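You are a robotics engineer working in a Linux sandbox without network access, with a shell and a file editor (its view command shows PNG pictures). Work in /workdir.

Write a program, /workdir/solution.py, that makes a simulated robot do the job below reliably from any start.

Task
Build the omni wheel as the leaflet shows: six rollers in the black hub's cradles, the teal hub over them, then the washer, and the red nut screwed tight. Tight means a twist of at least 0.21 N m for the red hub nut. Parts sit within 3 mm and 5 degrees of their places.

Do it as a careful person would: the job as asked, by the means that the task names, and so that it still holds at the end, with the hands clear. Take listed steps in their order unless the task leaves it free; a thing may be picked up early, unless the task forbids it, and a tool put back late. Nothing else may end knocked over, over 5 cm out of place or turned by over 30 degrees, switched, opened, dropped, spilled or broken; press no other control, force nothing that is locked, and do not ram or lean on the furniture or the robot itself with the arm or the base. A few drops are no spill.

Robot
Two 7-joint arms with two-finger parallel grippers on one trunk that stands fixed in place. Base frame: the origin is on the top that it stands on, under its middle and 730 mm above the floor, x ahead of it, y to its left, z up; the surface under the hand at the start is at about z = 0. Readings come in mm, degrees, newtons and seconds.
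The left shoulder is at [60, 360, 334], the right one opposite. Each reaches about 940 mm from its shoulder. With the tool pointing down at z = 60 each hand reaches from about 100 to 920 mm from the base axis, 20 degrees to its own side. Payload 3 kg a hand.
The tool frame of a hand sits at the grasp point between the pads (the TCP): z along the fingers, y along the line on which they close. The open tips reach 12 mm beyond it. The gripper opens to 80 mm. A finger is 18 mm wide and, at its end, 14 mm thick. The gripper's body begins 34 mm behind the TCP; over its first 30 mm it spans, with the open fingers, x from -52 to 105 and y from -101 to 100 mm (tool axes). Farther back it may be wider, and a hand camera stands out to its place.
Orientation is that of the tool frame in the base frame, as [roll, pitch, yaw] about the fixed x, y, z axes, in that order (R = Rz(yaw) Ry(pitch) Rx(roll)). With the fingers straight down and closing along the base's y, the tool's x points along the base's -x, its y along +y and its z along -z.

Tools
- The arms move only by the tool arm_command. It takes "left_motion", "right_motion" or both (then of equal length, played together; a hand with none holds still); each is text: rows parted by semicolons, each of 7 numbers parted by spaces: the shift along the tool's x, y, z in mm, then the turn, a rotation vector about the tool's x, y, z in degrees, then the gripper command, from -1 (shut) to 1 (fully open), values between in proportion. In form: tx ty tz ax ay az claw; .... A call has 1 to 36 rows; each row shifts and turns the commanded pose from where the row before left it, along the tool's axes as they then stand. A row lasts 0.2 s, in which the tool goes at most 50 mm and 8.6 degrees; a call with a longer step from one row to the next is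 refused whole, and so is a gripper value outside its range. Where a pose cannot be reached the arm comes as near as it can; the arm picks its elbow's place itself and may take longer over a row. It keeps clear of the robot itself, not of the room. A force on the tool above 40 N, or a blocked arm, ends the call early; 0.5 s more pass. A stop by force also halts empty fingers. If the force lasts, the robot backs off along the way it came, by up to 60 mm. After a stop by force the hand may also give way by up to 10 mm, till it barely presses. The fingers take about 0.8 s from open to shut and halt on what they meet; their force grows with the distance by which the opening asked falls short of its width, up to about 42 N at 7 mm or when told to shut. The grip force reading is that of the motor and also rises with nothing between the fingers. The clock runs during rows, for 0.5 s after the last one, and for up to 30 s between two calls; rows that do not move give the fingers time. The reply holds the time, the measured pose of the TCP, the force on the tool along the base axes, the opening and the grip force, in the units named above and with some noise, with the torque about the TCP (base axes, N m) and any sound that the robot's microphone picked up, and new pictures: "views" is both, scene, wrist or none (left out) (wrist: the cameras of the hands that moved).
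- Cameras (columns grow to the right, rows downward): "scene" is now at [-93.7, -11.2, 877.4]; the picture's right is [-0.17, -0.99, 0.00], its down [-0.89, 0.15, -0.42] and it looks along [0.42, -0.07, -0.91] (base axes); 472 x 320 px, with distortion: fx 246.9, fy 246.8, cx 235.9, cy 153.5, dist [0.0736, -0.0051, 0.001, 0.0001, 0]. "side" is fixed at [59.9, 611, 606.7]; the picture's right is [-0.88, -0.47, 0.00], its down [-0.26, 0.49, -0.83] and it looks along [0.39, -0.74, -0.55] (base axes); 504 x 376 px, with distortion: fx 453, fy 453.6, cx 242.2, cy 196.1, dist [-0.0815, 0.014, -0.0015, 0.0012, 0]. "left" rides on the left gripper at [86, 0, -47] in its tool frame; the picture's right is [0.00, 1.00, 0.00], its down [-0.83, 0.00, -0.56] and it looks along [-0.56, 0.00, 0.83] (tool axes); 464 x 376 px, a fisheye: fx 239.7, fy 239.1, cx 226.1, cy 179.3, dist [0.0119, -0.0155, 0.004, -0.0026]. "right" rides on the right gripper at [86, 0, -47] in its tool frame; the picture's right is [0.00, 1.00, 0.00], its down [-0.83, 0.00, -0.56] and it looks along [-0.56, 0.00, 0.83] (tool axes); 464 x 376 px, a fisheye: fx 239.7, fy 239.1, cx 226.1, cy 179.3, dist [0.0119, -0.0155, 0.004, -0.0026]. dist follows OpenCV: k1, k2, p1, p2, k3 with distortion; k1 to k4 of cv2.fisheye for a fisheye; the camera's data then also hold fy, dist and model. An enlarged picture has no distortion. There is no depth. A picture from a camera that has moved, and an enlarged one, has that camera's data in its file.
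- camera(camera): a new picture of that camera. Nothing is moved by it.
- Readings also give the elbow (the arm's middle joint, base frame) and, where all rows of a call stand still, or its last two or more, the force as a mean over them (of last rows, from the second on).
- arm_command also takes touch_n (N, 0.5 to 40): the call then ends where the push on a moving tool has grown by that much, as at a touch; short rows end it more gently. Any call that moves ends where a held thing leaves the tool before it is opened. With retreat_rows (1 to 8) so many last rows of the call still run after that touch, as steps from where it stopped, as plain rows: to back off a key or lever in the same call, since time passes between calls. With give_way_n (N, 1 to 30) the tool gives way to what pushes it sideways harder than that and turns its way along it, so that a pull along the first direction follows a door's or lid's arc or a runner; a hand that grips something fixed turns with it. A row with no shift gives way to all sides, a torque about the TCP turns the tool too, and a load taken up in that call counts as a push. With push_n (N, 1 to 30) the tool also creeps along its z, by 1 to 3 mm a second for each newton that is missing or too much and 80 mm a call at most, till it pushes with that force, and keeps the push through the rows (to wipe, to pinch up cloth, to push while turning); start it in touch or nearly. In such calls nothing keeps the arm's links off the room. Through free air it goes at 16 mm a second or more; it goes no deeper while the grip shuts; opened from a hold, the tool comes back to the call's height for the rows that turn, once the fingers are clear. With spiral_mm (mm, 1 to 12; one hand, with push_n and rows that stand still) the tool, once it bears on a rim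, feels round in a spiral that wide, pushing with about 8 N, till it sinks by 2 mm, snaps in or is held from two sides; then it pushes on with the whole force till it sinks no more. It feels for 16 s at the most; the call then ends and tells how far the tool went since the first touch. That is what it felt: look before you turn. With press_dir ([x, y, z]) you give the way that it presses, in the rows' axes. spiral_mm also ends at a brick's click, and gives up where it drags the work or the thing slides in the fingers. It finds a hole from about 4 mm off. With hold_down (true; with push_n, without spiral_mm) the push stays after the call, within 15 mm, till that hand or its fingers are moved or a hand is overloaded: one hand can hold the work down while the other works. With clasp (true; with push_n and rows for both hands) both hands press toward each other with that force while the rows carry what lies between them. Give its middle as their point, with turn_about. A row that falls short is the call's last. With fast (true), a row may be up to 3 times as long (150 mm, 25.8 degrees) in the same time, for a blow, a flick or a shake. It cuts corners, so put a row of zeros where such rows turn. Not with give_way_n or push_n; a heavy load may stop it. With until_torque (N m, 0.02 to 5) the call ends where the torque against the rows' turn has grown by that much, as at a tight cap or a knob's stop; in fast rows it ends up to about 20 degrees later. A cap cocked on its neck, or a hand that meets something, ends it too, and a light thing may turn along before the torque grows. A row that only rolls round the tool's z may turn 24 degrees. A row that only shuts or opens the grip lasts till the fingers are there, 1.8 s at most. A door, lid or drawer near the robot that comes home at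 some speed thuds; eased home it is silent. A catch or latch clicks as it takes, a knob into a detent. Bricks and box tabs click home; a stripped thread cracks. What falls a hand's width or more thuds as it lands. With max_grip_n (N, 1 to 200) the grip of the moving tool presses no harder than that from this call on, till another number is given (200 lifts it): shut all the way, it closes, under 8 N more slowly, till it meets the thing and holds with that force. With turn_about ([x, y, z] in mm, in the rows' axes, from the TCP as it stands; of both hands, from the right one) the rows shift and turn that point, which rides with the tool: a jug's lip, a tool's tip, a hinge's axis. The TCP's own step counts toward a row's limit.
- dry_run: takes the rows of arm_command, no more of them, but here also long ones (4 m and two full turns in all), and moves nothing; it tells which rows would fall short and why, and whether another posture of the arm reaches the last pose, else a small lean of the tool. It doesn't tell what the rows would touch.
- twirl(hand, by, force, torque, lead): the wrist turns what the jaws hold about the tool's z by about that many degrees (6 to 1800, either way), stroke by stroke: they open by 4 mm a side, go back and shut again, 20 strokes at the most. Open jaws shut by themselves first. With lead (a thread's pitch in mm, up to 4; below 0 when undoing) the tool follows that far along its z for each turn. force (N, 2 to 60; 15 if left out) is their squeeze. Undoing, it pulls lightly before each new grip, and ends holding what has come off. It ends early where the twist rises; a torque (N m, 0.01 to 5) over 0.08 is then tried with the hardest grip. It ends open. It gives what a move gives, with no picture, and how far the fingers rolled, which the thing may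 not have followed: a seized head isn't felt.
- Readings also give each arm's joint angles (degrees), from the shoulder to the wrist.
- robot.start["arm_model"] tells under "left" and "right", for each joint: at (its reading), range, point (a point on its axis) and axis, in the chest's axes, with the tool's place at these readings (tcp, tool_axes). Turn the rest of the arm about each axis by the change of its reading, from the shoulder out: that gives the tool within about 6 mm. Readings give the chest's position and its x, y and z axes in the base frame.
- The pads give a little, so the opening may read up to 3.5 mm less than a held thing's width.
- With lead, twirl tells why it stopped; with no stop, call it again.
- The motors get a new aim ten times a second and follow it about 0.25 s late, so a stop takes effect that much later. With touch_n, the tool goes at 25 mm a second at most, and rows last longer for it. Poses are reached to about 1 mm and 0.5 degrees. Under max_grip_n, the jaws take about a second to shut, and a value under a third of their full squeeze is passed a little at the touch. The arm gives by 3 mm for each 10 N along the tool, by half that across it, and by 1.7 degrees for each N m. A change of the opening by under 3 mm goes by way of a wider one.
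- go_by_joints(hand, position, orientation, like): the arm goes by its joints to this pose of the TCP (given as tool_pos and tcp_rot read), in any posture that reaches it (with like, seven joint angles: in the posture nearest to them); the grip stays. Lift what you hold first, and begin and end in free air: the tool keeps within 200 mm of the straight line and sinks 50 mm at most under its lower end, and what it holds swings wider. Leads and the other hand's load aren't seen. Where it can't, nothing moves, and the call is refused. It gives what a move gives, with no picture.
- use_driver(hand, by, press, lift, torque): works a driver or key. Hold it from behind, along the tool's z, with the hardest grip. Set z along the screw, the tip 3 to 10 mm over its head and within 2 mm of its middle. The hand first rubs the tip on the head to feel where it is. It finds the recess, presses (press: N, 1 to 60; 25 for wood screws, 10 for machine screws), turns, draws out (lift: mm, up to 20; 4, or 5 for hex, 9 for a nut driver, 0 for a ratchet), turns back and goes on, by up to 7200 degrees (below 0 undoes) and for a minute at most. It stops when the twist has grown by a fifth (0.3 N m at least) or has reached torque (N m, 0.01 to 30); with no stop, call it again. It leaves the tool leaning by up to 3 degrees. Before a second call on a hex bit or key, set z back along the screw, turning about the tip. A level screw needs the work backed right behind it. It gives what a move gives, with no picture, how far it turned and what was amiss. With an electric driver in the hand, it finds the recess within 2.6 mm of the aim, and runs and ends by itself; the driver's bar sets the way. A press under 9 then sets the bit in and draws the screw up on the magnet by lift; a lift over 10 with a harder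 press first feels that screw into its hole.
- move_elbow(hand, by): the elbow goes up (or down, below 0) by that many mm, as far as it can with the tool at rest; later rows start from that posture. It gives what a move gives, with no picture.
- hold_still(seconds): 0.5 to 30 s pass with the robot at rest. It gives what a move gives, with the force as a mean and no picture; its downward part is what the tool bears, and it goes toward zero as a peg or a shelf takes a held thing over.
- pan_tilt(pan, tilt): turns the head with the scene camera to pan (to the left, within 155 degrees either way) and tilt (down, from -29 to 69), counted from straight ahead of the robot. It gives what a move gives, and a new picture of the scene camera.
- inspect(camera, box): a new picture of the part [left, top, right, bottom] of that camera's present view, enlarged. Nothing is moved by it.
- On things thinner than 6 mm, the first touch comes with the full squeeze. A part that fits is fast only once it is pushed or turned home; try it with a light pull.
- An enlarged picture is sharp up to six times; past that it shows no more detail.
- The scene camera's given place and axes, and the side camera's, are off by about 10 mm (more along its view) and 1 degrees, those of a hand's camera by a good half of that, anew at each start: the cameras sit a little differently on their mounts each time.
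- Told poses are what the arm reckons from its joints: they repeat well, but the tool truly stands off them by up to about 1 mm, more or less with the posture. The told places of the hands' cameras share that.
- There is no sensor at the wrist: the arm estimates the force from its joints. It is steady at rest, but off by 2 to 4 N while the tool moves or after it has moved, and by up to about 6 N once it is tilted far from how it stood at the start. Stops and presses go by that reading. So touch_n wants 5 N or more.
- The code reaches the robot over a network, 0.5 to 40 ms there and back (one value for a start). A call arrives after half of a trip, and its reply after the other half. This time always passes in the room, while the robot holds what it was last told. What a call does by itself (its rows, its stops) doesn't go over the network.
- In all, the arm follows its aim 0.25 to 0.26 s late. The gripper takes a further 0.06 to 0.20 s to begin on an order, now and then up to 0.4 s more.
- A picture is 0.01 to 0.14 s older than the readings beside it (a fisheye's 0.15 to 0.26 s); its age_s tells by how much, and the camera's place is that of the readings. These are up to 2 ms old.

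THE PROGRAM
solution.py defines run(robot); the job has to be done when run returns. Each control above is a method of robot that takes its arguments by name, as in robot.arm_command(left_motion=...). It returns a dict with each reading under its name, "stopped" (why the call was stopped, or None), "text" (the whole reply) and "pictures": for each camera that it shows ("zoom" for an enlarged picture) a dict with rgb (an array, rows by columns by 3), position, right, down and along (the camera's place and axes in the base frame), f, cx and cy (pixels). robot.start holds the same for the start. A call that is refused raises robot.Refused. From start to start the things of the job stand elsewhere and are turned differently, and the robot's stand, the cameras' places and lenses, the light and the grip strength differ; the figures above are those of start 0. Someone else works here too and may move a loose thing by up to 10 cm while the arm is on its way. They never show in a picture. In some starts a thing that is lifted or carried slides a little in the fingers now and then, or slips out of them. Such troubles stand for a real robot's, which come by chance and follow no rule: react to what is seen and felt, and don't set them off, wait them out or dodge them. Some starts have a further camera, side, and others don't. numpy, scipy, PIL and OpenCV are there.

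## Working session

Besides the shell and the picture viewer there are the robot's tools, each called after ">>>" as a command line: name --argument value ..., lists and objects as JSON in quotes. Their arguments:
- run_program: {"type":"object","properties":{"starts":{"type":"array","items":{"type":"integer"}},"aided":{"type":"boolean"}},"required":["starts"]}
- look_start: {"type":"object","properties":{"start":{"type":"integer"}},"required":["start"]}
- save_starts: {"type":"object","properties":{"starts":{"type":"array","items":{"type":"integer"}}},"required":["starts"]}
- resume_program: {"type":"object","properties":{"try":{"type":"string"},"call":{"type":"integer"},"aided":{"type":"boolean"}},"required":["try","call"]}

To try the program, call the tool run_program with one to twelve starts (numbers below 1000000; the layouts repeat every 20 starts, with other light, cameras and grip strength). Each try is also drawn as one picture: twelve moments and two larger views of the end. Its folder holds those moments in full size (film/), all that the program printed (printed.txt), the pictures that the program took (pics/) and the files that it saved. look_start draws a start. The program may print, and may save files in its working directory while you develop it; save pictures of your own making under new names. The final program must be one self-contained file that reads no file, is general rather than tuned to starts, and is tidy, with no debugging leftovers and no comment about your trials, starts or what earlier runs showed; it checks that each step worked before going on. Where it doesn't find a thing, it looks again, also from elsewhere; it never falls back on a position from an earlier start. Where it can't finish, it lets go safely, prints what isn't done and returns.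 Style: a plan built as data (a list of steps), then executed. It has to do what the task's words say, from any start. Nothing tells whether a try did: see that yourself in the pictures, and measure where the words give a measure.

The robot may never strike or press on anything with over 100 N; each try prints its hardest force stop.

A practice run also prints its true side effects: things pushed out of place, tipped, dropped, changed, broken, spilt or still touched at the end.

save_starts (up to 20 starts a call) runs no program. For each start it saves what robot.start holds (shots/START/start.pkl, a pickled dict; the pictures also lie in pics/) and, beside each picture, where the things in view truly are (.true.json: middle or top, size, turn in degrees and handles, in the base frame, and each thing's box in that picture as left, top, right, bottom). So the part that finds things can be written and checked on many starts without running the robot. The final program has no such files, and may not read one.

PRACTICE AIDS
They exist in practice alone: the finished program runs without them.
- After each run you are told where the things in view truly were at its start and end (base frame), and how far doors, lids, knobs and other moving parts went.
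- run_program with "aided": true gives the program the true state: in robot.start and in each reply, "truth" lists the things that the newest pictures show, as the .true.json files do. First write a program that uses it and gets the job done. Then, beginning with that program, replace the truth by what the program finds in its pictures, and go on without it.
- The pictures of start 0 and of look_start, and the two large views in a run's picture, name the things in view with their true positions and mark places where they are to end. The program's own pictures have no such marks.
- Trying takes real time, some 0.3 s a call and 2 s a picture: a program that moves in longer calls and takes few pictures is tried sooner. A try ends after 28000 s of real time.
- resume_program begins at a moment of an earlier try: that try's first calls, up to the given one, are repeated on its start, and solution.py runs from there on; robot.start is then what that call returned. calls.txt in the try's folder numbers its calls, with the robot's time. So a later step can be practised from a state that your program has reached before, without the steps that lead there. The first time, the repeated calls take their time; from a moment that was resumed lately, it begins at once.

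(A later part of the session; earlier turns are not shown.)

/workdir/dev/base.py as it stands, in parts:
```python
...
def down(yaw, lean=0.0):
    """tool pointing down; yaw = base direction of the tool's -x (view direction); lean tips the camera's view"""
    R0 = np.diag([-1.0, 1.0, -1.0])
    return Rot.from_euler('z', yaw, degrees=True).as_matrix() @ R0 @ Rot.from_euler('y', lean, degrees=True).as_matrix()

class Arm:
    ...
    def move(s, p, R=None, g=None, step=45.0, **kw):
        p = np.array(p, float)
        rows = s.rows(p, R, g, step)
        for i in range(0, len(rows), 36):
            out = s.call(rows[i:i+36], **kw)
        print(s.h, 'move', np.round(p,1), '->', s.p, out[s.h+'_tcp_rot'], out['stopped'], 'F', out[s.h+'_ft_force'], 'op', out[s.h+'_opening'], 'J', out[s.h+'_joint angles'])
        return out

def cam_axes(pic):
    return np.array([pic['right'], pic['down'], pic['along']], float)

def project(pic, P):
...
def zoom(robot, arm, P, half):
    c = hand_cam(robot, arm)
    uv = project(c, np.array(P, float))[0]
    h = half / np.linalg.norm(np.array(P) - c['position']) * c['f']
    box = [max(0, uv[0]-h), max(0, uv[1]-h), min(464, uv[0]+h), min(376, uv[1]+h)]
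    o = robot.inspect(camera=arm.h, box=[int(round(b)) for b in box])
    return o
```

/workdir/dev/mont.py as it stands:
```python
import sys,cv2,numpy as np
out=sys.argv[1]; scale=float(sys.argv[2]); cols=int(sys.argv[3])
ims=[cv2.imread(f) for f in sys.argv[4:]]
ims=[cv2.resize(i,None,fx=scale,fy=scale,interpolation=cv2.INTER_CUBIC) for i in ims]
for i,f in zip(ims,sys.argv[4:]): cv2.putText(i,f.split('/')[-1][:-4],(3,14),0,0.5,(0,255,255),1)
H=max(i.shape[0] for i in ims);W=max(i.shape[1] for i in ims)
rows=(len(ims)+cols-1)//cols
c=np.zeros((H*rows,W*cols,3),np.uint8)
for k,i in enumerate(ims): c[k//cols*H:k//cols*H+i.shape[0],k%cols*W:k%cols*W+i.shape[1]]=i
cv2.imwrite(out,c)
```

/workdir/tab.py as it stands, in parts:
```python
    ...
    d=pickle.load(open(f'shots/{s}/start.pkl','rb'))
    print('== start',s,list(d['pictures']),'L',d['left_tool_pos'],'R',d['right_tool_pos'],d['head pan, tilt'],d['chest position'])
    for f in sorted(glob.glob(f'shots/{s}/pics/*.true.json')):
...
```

View /workdir/pics/m1.png

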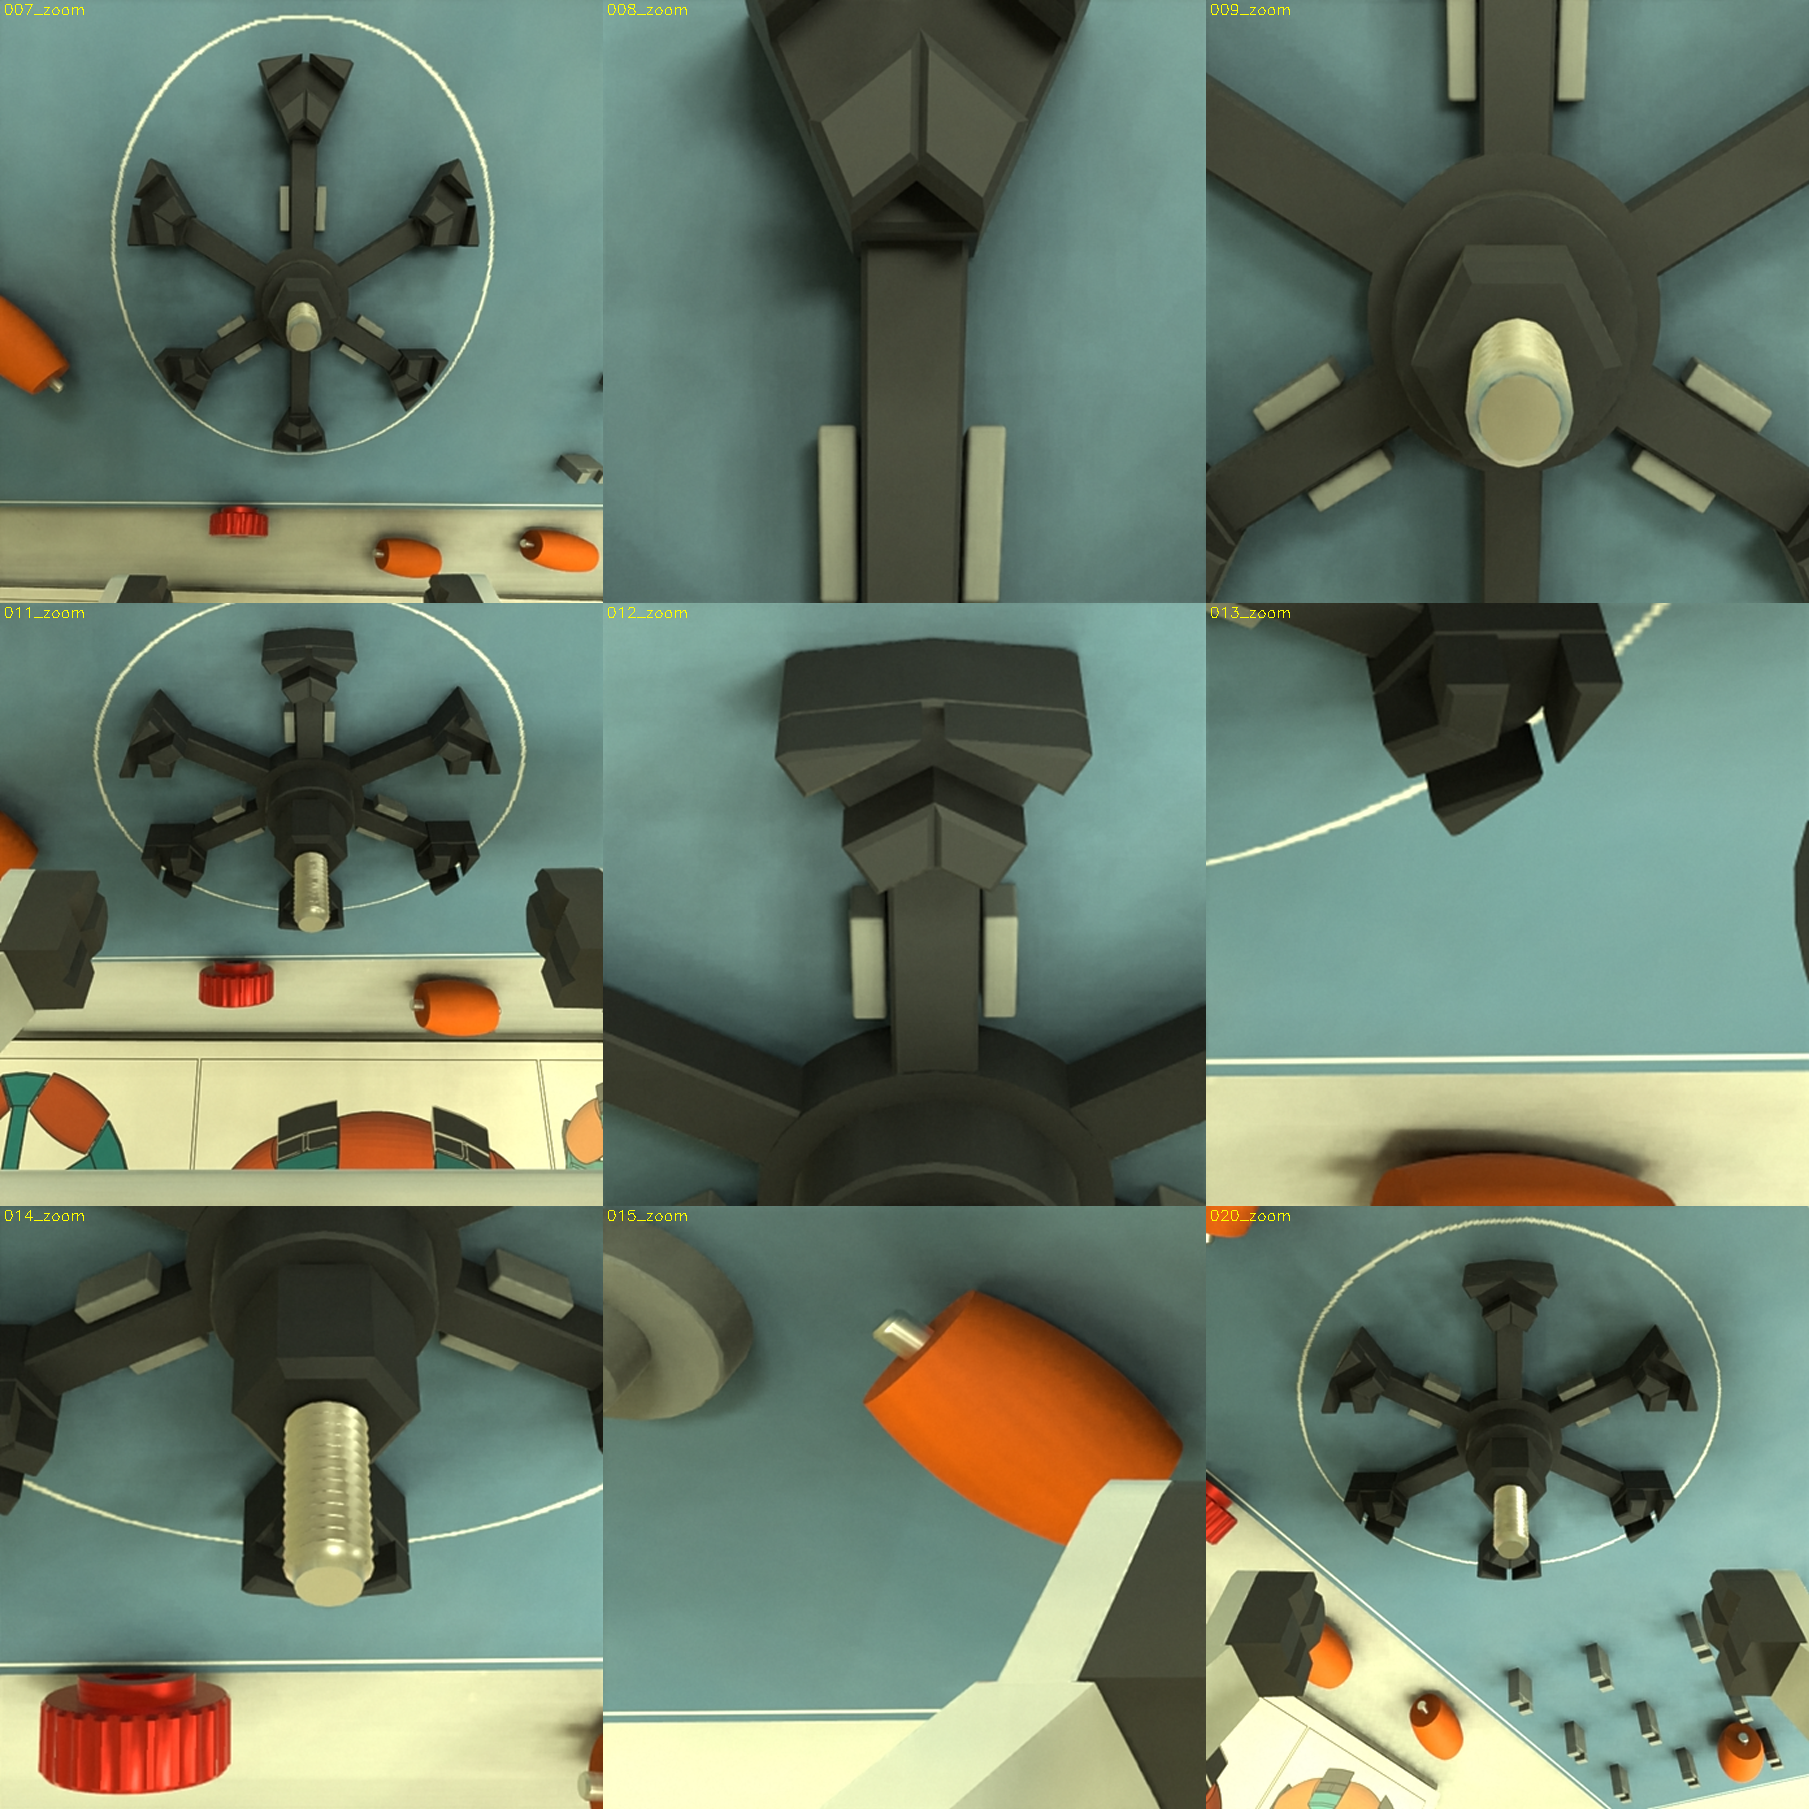

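View /workdir/pics/m2.png

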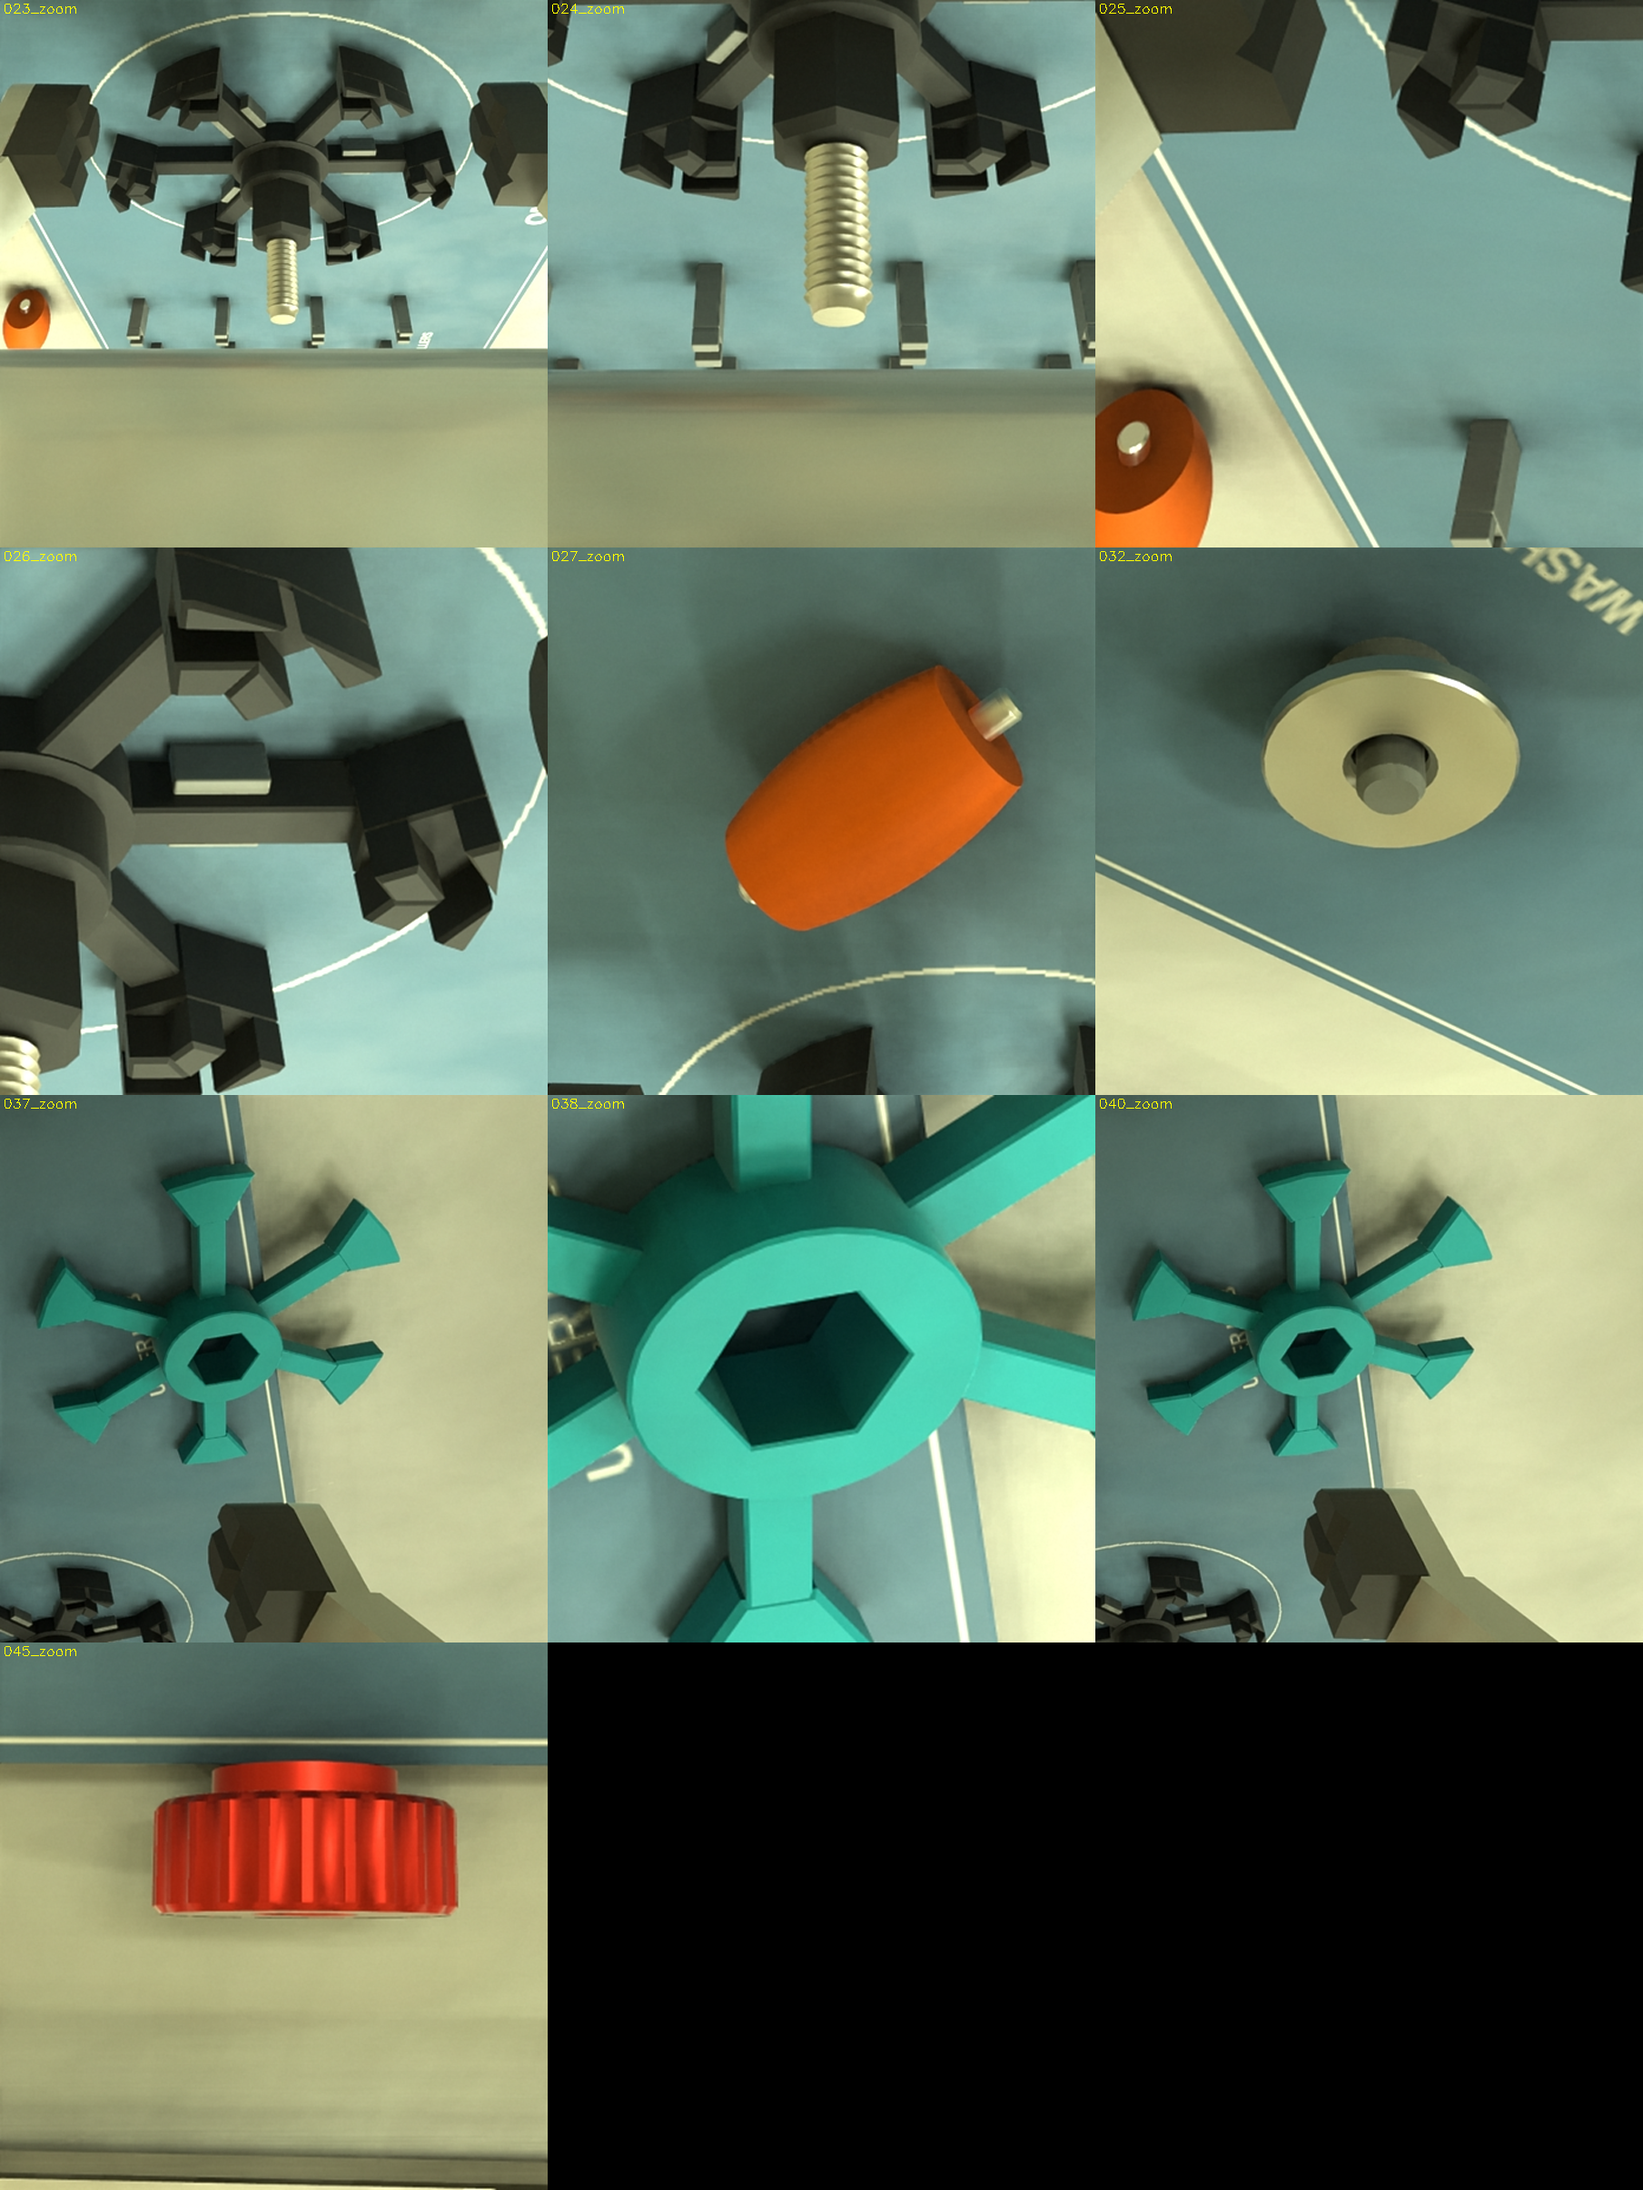

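```bash
cd /workdir; cat dev/base.py > solution.py; cat >> solution.py <<'E'
def run(robot):
    st={'last':robot.start}
    L,R=Arm(robot,'left',st),Arm(robot,'right',st)
    log=[]
    def keep(o,n):
        log.append((n,o['pictures'],o.get('truth'),{k:v for k,v in st['last'].items() if k not in('pictures','truth')}))
        print(n,o['text'][-100:])
    side=robot.start['pictures']['side']
    L.move([480,430,400],down(0))
    P=np.array([350,-20,200.])
    v=P-side['position']; v/=np.linalg.norm(v)
    z=np.array([0,0,-1.]); z-=v*(z@v); z/=np.linalg.norm(z)
    R.move([350,-20,330],down(0))
    def shot(Q,half,n):
        uv=project(side,Q)[0]; h=half/np.linalg.norm(Q-side['position'])*side['f']
        keep(robot.inspect(camera='side',box=[int(max(0,uv[0]-h)),int(max(0,uv[1]-h)),int(uv[0]+h),int(uv[1]+h)]),n)
    for k,x in enumerate([np.cross(v,z),-v,-np.cross(v,z)]):
        Rm=np.column_stack([x,np.cross(z,x),z])
        R.move(P,Rm,g=1)
        shot(P-z*100,140,'all')
        shot(P-z*25,65,'fingers')
        if k==1:
            R.move(P,Rm,g=-0.5); robot.hold_still(seconds=1)
            shot(P-z*20,55,'fingers20')
            keep(zoom(robot,R,P,30),'own')
    print(robot.dry_run(right_motion='0 0 400 0 0 0 1; 0 0 0 0 0 200 1')['text'])
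    o=robot.dry_run(right_motion='0 0 10 0 0 0 1'); print(o)
    keep(robot.pan_tilt(pan=50,tilt=40),'left room')
    keep(robot.pan_tilt(pan=-50,tilt=40),'right room')
    keep(robot.pan_tilt(pan=0,tilt=30),'front room')
    pickle.dump(log,open('log.pkl','wb'))
E
```

```text
(no output)
```

>>> run_program --starts '[0]'

```text
start 0: the program ran to its end; ended at 22 s after 20 calls; force stops 0; side effects: none; picture: runs/005_start0/film.png
truly, at the start (base frame, mm): orange roller middle [452.0, -11.0, 10.0], turned 75.0 degrees; orange roller middle [234.0, 137.0, 18.0], turned -9.0 degrees; orange roller middle [325.0, 146.0, 18.0], turned -109.0 degrees; orange roller middle [340.0, -165.0, 18.0], turned -143.0 degrees; orange roller middle [446.0, 65.0, 10.0], turned -102.0 degrees; orange roller middle [248.0, 185.0, 18.0], turned -130.0 degrees; teal upper hub middle [238.0, -215.0, 16.0], turned -8.0 degrees; steel hub washer middle [368.0, -315.0, 19.0], turned -90.0 degrees; red hub nut middle [426.0, -98.0, 12.0], turned -119.0 degrees; leaflet middle [586.0, -72.0, 133.0], turned -92.0 degrees; black lower hub middle [328.0, -70.0, 31.0], turned -90.0 degrees; omni wheel kit board middle [320.0, -70.0, 12.0], turned -90.0 degrees; orange club t-shirt middle [586.0, -500.0, 39.0], its own corners (two of the hem, then the upper outer ends) [[667.0, -505.0, 6.0], [591.0, -523.0, 5.0], [570.0, -402.0, 5.0], [647.0, -573.0, 7.0]], the middle of its top edge [494.0, -447.0, 6.0], 17% lying open; gray shirt tote middle [595.0, -490.0, 43.0], turned 90.0 degrees
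truly, at the end (base frame, mm): orange roller middle [452.0, -11.0, 10.0], turned 75.0 degrees; orange roller middle [234.0, 137.0, 18.0], turned -9.0 degrees; orange roller middle [325.0, 146.0, 18.0], turned -109.0 degrees; orange roller middle [340.0, -165.0, 18.0], turned -143.0 degrees; orange roller middle [446.0, 65.0, 10.0], turned -102.0 degrees; orange roller middle [248.0, 185.0, 18.0], turned -130.0 degrees; teal upper hub middle [238.0, -215.0, 16.0], turned -8.0 degrees; steel hub washer middle [368.0, -315.0, 19.0], turned -90.0 degrees; red hub nut middle [426.0, -98.0, 12.0], turned -119.0 degrees; black lower hub middle [328.0, -70.0, 31.0], turned -90.0 degrees; omni wheel kit board middle [320.0, -70.0, 12.0], turned -90.0 degrees; leaflet middle [586.0, -72.0, 133.0], turned -92.0 degrees; leaflet middle [564.0, 850.0, 323.0], turned -90.0 degrees
left move [480. 430. 400.] -> [479.6 429.9 399.9] [-179.9, 0.0, -179.9] None F [-1.5, -0.3, 0.9] op 79.9 J [3.5, -24.3, -11.3, 133.1, -4.8, 70.8, -5.2]
right move [350. -20. 330.] -> [349.9 -19.5 330.2] [-179.8, 0.1, 179.9] None F [0.9, -1.2, -0.1] op 79.9 J [18.8, -19.5, 29.1, 137.2, 10.5, 60.5, 41.3]
right move [350. -20. 200.] -> [349.5 -20.  220.9] [-152.3, -6.1, 49.9] None F [-0.1, -2.1, 0.1] op 79.9 J [-48.1, -59.9, 78.9, 140.8, 81.4, 94.5, 118.7]
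all 2.37 times; it has an f, cx and cy of its own
fingers 5.15 times; it has an f, cx and cy of its own
right move [350. -20. 200.] -> [349.8 -19.8 200.4] [179.8, -30.6, 114.7] None F [0.8, -0.9, 0.6] op 79.9 J [-45.1, -57.9, 80.8, 146.0, 89.2, 86.8, 51.1]
all 2.37 times; it has an f, cx and cy of its own
fingers 5.15 times; it has an f, cx and cy of its own
right move [350. -20. 200.] -> [350.3 -20.1 200.2] [-179.9, -30.2, 114.8] None F [0.7, -0.9, -0.1] op 20.2 J [-45.4, -58.7, 80.9, 145.8, 89.1, 87.6, 51.2]
fingers20 6.07 times; it has an f, cx and cy of its own
own 2.26 times; it has an f, cx and cy of its own
right move [350. -20. 200.] -> [350.5 -19.9 200.1] [149.6, 0.2, -155.3] None F [0.2, -1.9, 1.2] op 79.8 J [-45.0, -57.4, 80.9, 146.0, 88.9, 86.2, -39.0]
all 2.37 times; it has an f, cx and cy of its own
fingers 5.15 times; it has an f, cx and cy of its own
right hand would fall short: row 2 (row 2: joint 7 at its end (1 is at the shoulder); short by 0.0 mm and 13.0 degrees; another posture of the arm reaches the last pose)
{'stopped': None, 'text': 'every row is in reach', 'every row is in reach': '', 'pictures': {}}
left room  334.0]
chest axes: [[1.0, 0.0, 0.0], [0.0, 1.0, 0.0], [0.0, 0.0, 1.0]]
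head pan, tilt: [50.0, 40.0]
right room 334.0]
chest axes: [[1.0, 0.0, 0.0], [0.0, 1.0, 0.0], [0.0, 0.0, 1.0]]
head pan, tilt: [-50.1, 40.0]
front room , 334.0]
chest axes: [[1.0, 0.0, 0.0], [0.0, 1.0, 0.0], [0.0, 0.0, 1.0]]
head pan, tilt: [0.1, 30.0]
```

```bash
cd /workdir; cat > dev/grid.py <<'E'
import pickle,sys,numpy as np,cv2
sys.path.insert(0,'dev')
from base import *
log=pickle.load(open('runs/005_start0/log.pkl','rb'))
ims=[]
for n,pics,tr,st in log:
    if n in('all','fingers','fingers20'):
        p=pics['zoom']; S=1.6
        im=cv2.resize(p['rgb'][:,:,::-1],None,fx=S,fy=S,interpolation=cv2.INTER_CUBIC).copy()
        P=np.array(st['right_tool_pos']); R=Rot.from_euler('xyz',st['right_tcp_rot'],degrees=True).as_matrix()
        v=P-p['position']; v/=np.linalg.norm(v)
        ax=0 if abs(R[:,0]@v)<0.5 else 1
        step=20 if n=='all' else 10
        for a in range(-200,201,step):
            q=project(p,[P+R[:,ax]*a+R[:,2]*z for z in(-260,20)])*S
            cv2.line(im,tuple(q[0].astype(int)),tuple(q[1].astype(int)),(0,0,255) if a==0 else (255,200,0),1)
            t=project(p,P+R[:,ax]*a+R[:,2]*22)[0]*S
            cv2.putText(im,str(a),tuple(t.astype(int)),0,0.35,(0,255,255),1)
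        for z in range(-260,21,step):
            q=project(p,[P+R[:,ax]*a+R[:,2]*z for a in(-200,200)])*S
            cv2.line(im,tuple(q[0].astype(int)),tuple(q[1].astype(int)),(0,0,255) if z==0 else (255,200,0),1)
            t=project(p,P+R[:,2]*z)[0]*S
            cv2.putText(im,str(z),(3,int(t[1])),0,0.35,(0,255,255),1)
        cv2.putText(im,'xy'[ax],(50,20),0,0.8,(0,0,255),2)
        ims.append(cv2.resize(im,(806,806)))
cv2.imwrite('pics/m1.png',np.vstack([np.hstack([ims[5],ims[2]]),np.hstack([ims[6],ims[4]])]))
E
python3 dev/grid.py; P=runs/005_start0/pics; ls $P/*.png;  python3 dev/mont.py pics/m2.png 1.3 3 $(ls $P/*scene.png | tail -3)
```

```text
runs/005_start0/pics/000_left.png
runs/005_start0/pics/000_right.png
runs/005_start0/pics/000_scene.png
runs/005_start0/pics/000_side.png
runs/005_start0/pics/005_zoom.png
runs/005_start0/pics/006_zoom.png
runs/005_start0/pics/008_zoom.png
runs/005_start0/pics/009_zoom.png
runs/005_start0/pics/013_zoom.png
runs/005_start0/pics/014_zoom.png
runs/005_start0/pics/016_zoom.png
runs/005_start0/pics/017_zoom.png
runs/005_start0/pics/020_scene.png
runs/005_start0/pics/021_scene.png
runs/005_start0/pics/022_scene.png
```

View /workdir/pics/m1.png

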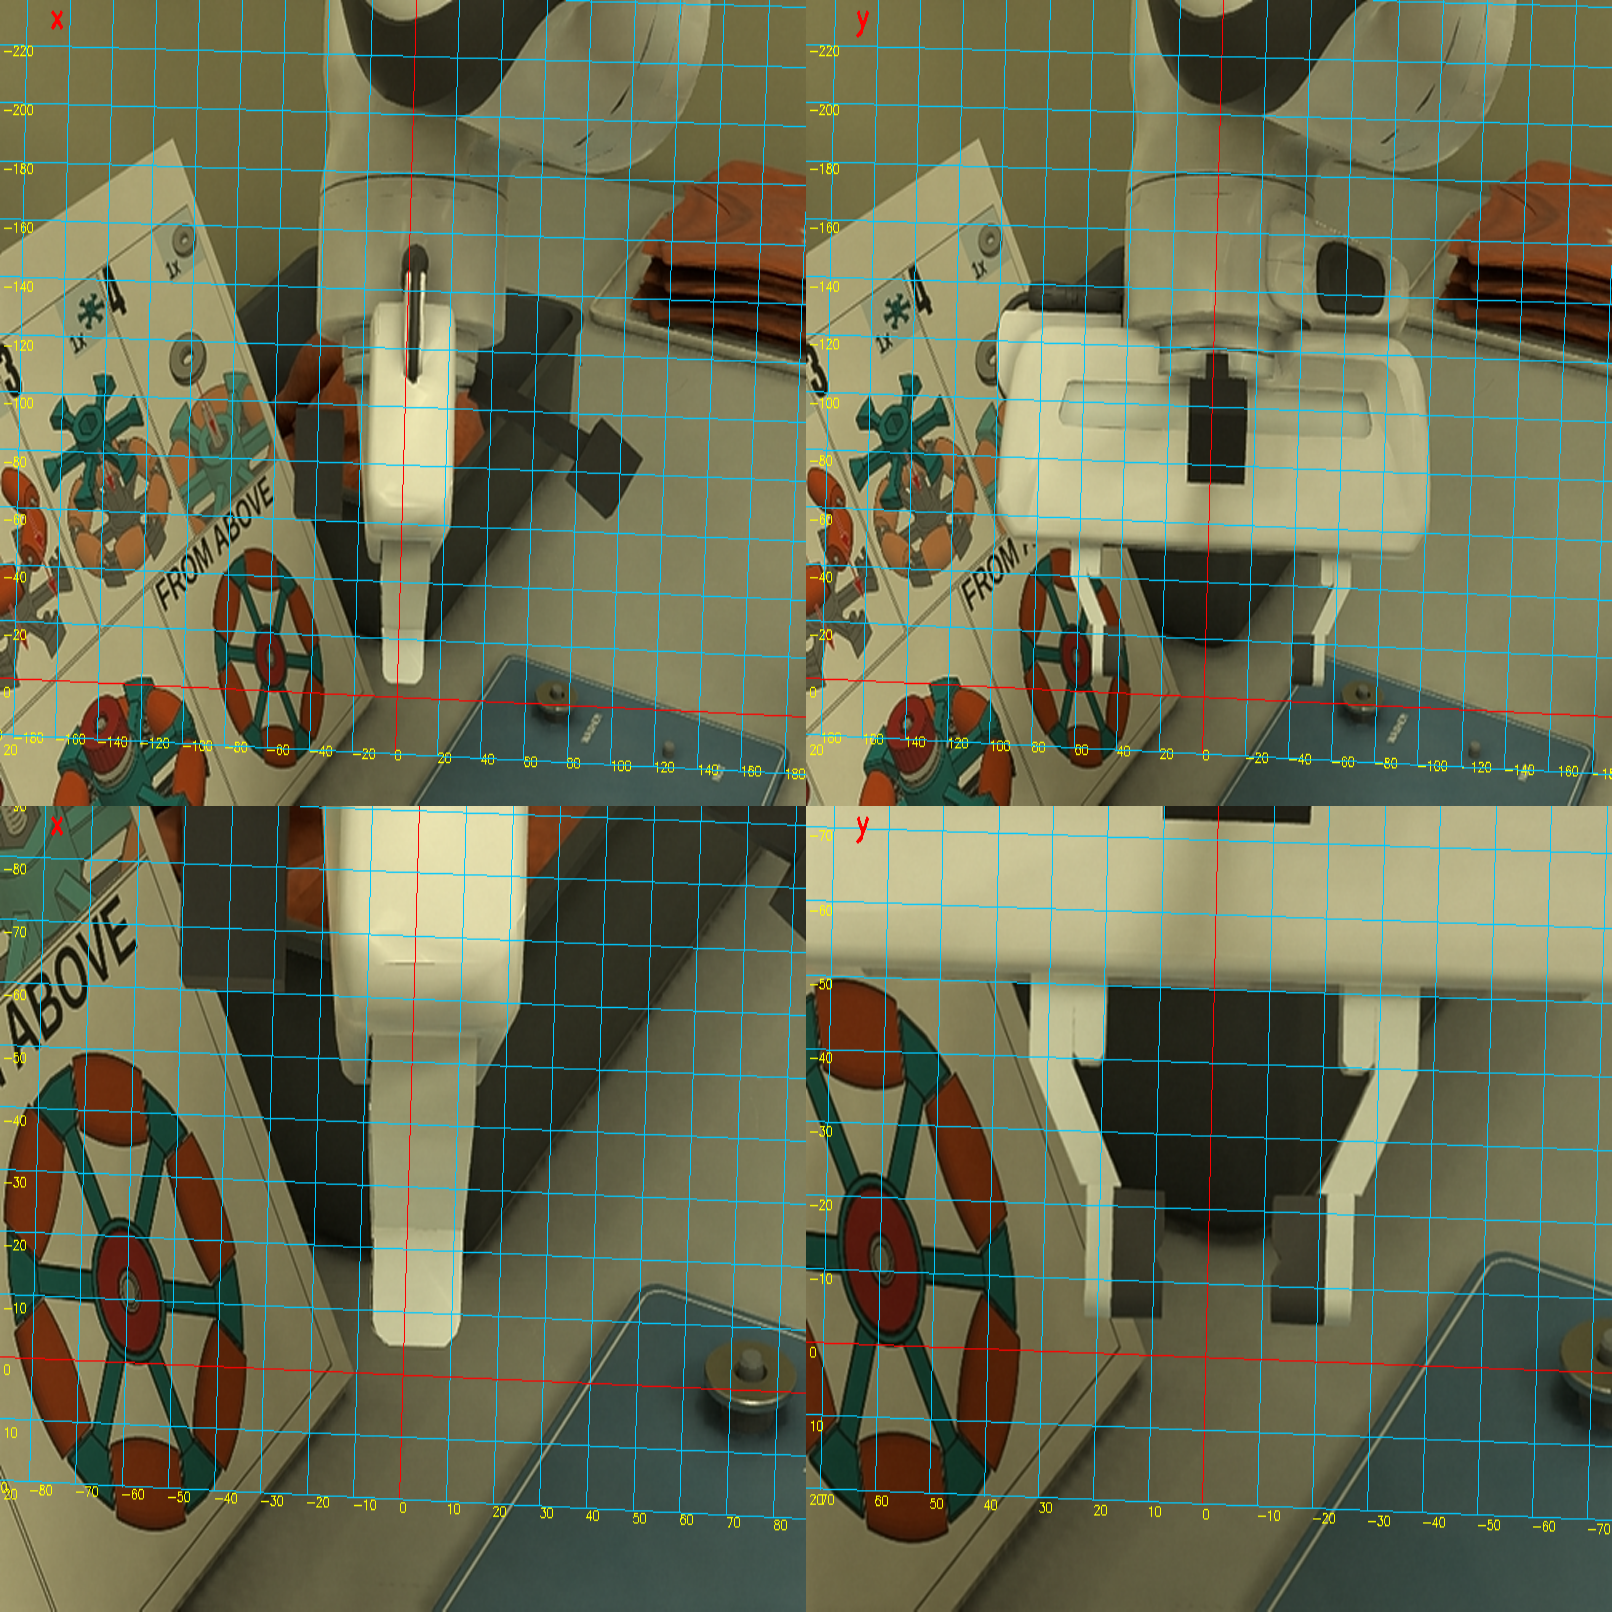

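View /workdir/pics/m2.png

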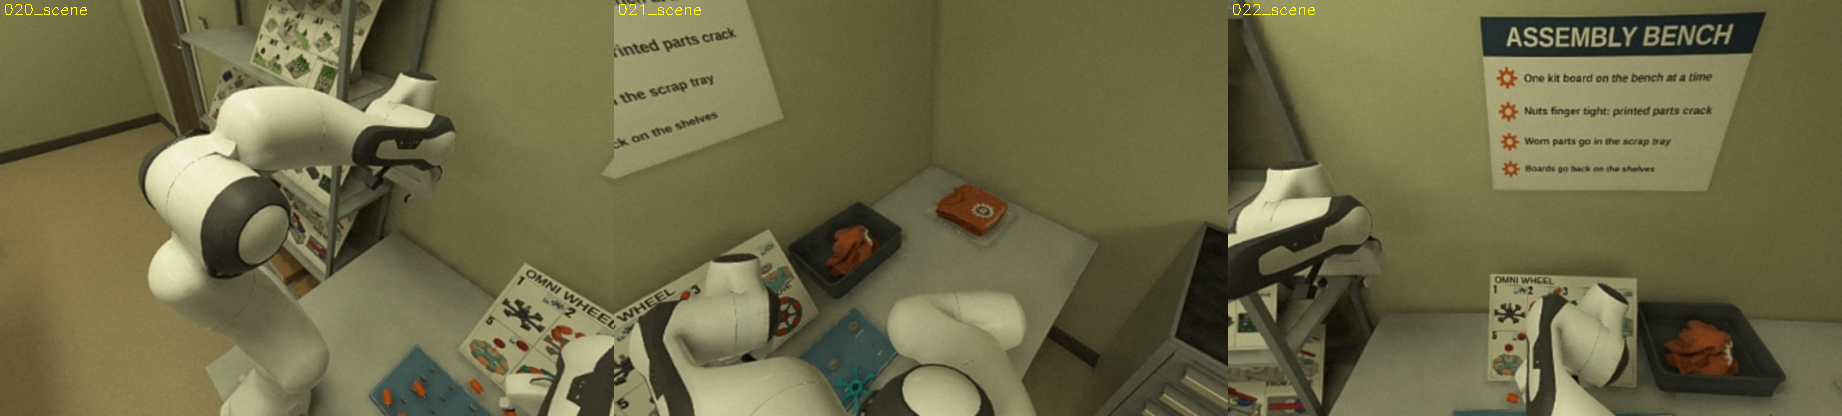

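```bash
cd /workdir; cat > dev/meas.py <<'E'
import pickle,sys,numpy as np,cv2
sys.path.insert(0,'dev')
from base import *
from scipy.optimize import least_squares
from scipy.ndimage import map_coordinates
log=pickle.load(open('runs/004_start0/log.pkl','rb'))
V=[(n,pics['zoom'],st) for n,pics,tr,st in log if 'zoom' in pics]
def corr(p,x):
    q=dict(p); A=cam_axes(p)
    q['position']=np.array(p['position'])+A.T@x[:3]
    B=(A.T@Rot.from_rotvec(np.radians(x[3:6])).as_matrix()).T
    q['right'],q['down'],q['along']=B
    return q
def onplane(p,uv,z):
    d=np.c_[(uv-[p['cx'],p['cy']])/p['f'],np.ones(len(uv))]@cam_axes(p)
    return p['position']+d*((z-p['position'][2])/d[:,2])[:,None]
C=np.array([328,-70,8.])
def ringpts(p,R,w):
    g=p['rgb'].astype(float)[:,:,0]
    out=[]
    rr=np.arange(-w,w,0.1)+R
    for a in np.radians(np.arange(0,360,3)):
        P=C+np.c_[rr*np.cos(a),rr*np.sin(a),0*rr]
        uv=project(p,P)
        if uv.min()<1 or uv[:,0].max()>g.shape[1]-2 or uv[:,1].max()>g.shape[0]-2: continue
        s=map_coordinates(g,uv[:,::-1].T,order=1)
        k=s.argmax(); m=np.median(s)
        if s[k]-m<40 or k<12 or k>len(s)-12 or s.min()<m*0.7 : continue
        wgt=np.clip(s-(m+s[k])/2,0,None)
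        if (wgt>0).sum()>20: continue
        out.append((uv*wgt[:,None]).sum(0)/wgt.sum())
    return np.array(out).reshape(-1,2)
x=np.zeros(6);R=60
use=[0,3,8,9]
for w in(12,3):
    pts=[ringpts(corr(V[i][1],x),R,w) for i in use]
    def res(y):
        return np.concatenate([np.linalg.norm(onplane(corr(V[i][1],y),q,8)[:,:2]-C[:2],axis=1)-y[6] for i,q in zip(use,pts)])
    s=least_squares(res,np.r_[x,R],loss='soft_l1',f_scale=0.3); x,R=s.x[:6],s.x[6]
    print([len(q) for q in pts],s.x.round(2),np.median(abs(s.fun)))
if __name__=='__main__':
  for i,q in zip(use,pts):
    P=onplane(corr(V[i][1],x),q,8)[:,:2]
    s=least_squares(lambda c:np.linalg.norm(P-c[:2],axis=1)-c[2],[328,-70,R],loss='soft_l1',f_scale=0.1)
    print(i,s.x.round(2),np.median(abs(s.fun)))
def ortho(p,c,half,z,S=12,u=(1,0,0),v=(0,1,0),grid=5):
    n=int(2*half*S)
    a=(np.arange(n)+.5)/S-half
    X,Y=np.meshgrid(a,-a)
    P=np.array([c[0],c[1],z])+X.reshape(-1,1)*np.array(u,float)+Y.reshape(-1,1)*np.array(v,float)
    uv=project(p,P).reshape(n,n,2).astype(np.float32)
    im=cv2.remap(p['rgb'][:,:,::-1],uv[...,0],uv[...,1],cv2.INTER_CUBIC)
    im=(255*(im/255.)**0.6).astype(np.uint8)
    for g in range(-int(half//grid)*grid,int(half)+1,grid):
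        k=int((g+half)*S)
        o=im.copy()
        cv2.line(o,(k,0),(k,n),(0,0,255) if g==0 else (0,255,255),1); cv2.line(o,(0,n-k),(n,n-k),(0,0,255) if g==0 else (0,255,255),1)
        im=cv2.addWeighted(o,0.4,im,0.6,0)
        cv2.putText(im,str(g),(k+2,12),0,0.4,(255,0,0),1); cv2.putText(im,str(g),(2,n-k-2),0,0.4,(255,0,0),1)
    return im
if __name__=='__main__':
    for i,v in enumerate(V): print(i,v[0],corr(v[1],x)['position'].round(1),v[1]['f'])
    a=ortho(corr(V[0][1],x),C,55,22,S=8)
    b=ortho(corr(V[9][1],x),C,55,30,S=8,u=(1,0,0),v=(0,0,1))
    c=ortho(corr(V[10][1],x),C,27.5,35,S=16,u=(1,0,0),v=(0,0,1))
    d=ortho(corr(V[2][1],x),C,22,14,S=20)
    cv2.imwrite('pics/m1.png',np.vstack([np.hstack([a,b]),np.hstack([c,d])]))
E
python3 dev/meas.py
```

```text
[53, 29, 47, 5] [-5.55 -1.06 -9.46 -1.05  1.31  0.15 59.58] 0.1913102974184575
[94, 55, 90, 39] [-5.230e+00 -8.400e-01 -1.020e+01 -1.100e+00  1.260e+00 -5.000e-02
  5.998e+01] 0.349499137344889
0 [327.84 -69.98  60.01] 0.10272818571929676
3 [326.7  -69.19  59.79] 0.10436112304251566
8 [328.87 -69.48  59.73] 0.09202853665654231
9 [328.45 -70.09  60.27] 0.13420206773216137
0 top [307.4 -75.1 135.7] 270.4
1 top cradle [307.4 -75.2 135.7] 1094.3
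2 top stud [307.5 -75.2 135.7] 840.8
3 obl [208.3 -74.2 129.1] 451.9
4 obl cradle [208.3 -74.2 129.1] 1495.3
5 obl cradle [208.4 -74.2 129.2] 1730.9
6 obl stud [208.4 -74.2 129.2] 1157.8
7 roller [208.5 -74.2 129.3] 1102.7
8 obl60 [ 285.9 -152.4  130.9] 407.2
9 side [ 332.9 -221.4   99.5] 439.6
10 side stud [ 332.8 -221.5   99.6] 937.4
11 side cradle [ 332.7 -221.6   99.6] 1375.3
12 side cradle [ 332.6 -221.7   99.7] 1265.6
13 roller [ 332.6 -221.6   99.7] 758.9
14 washer [ 301.5 -378.2  100.4] 941.5
15 teal [ 267.4 -344.   159. ] 541.3
16 teal [ 267.4 -344.   159. ] 1613.6
17 teal [ 268.2 -344.4  157. ] 534.8
18 nut [ 317.5 -102.5  116.1] 1357.8
```

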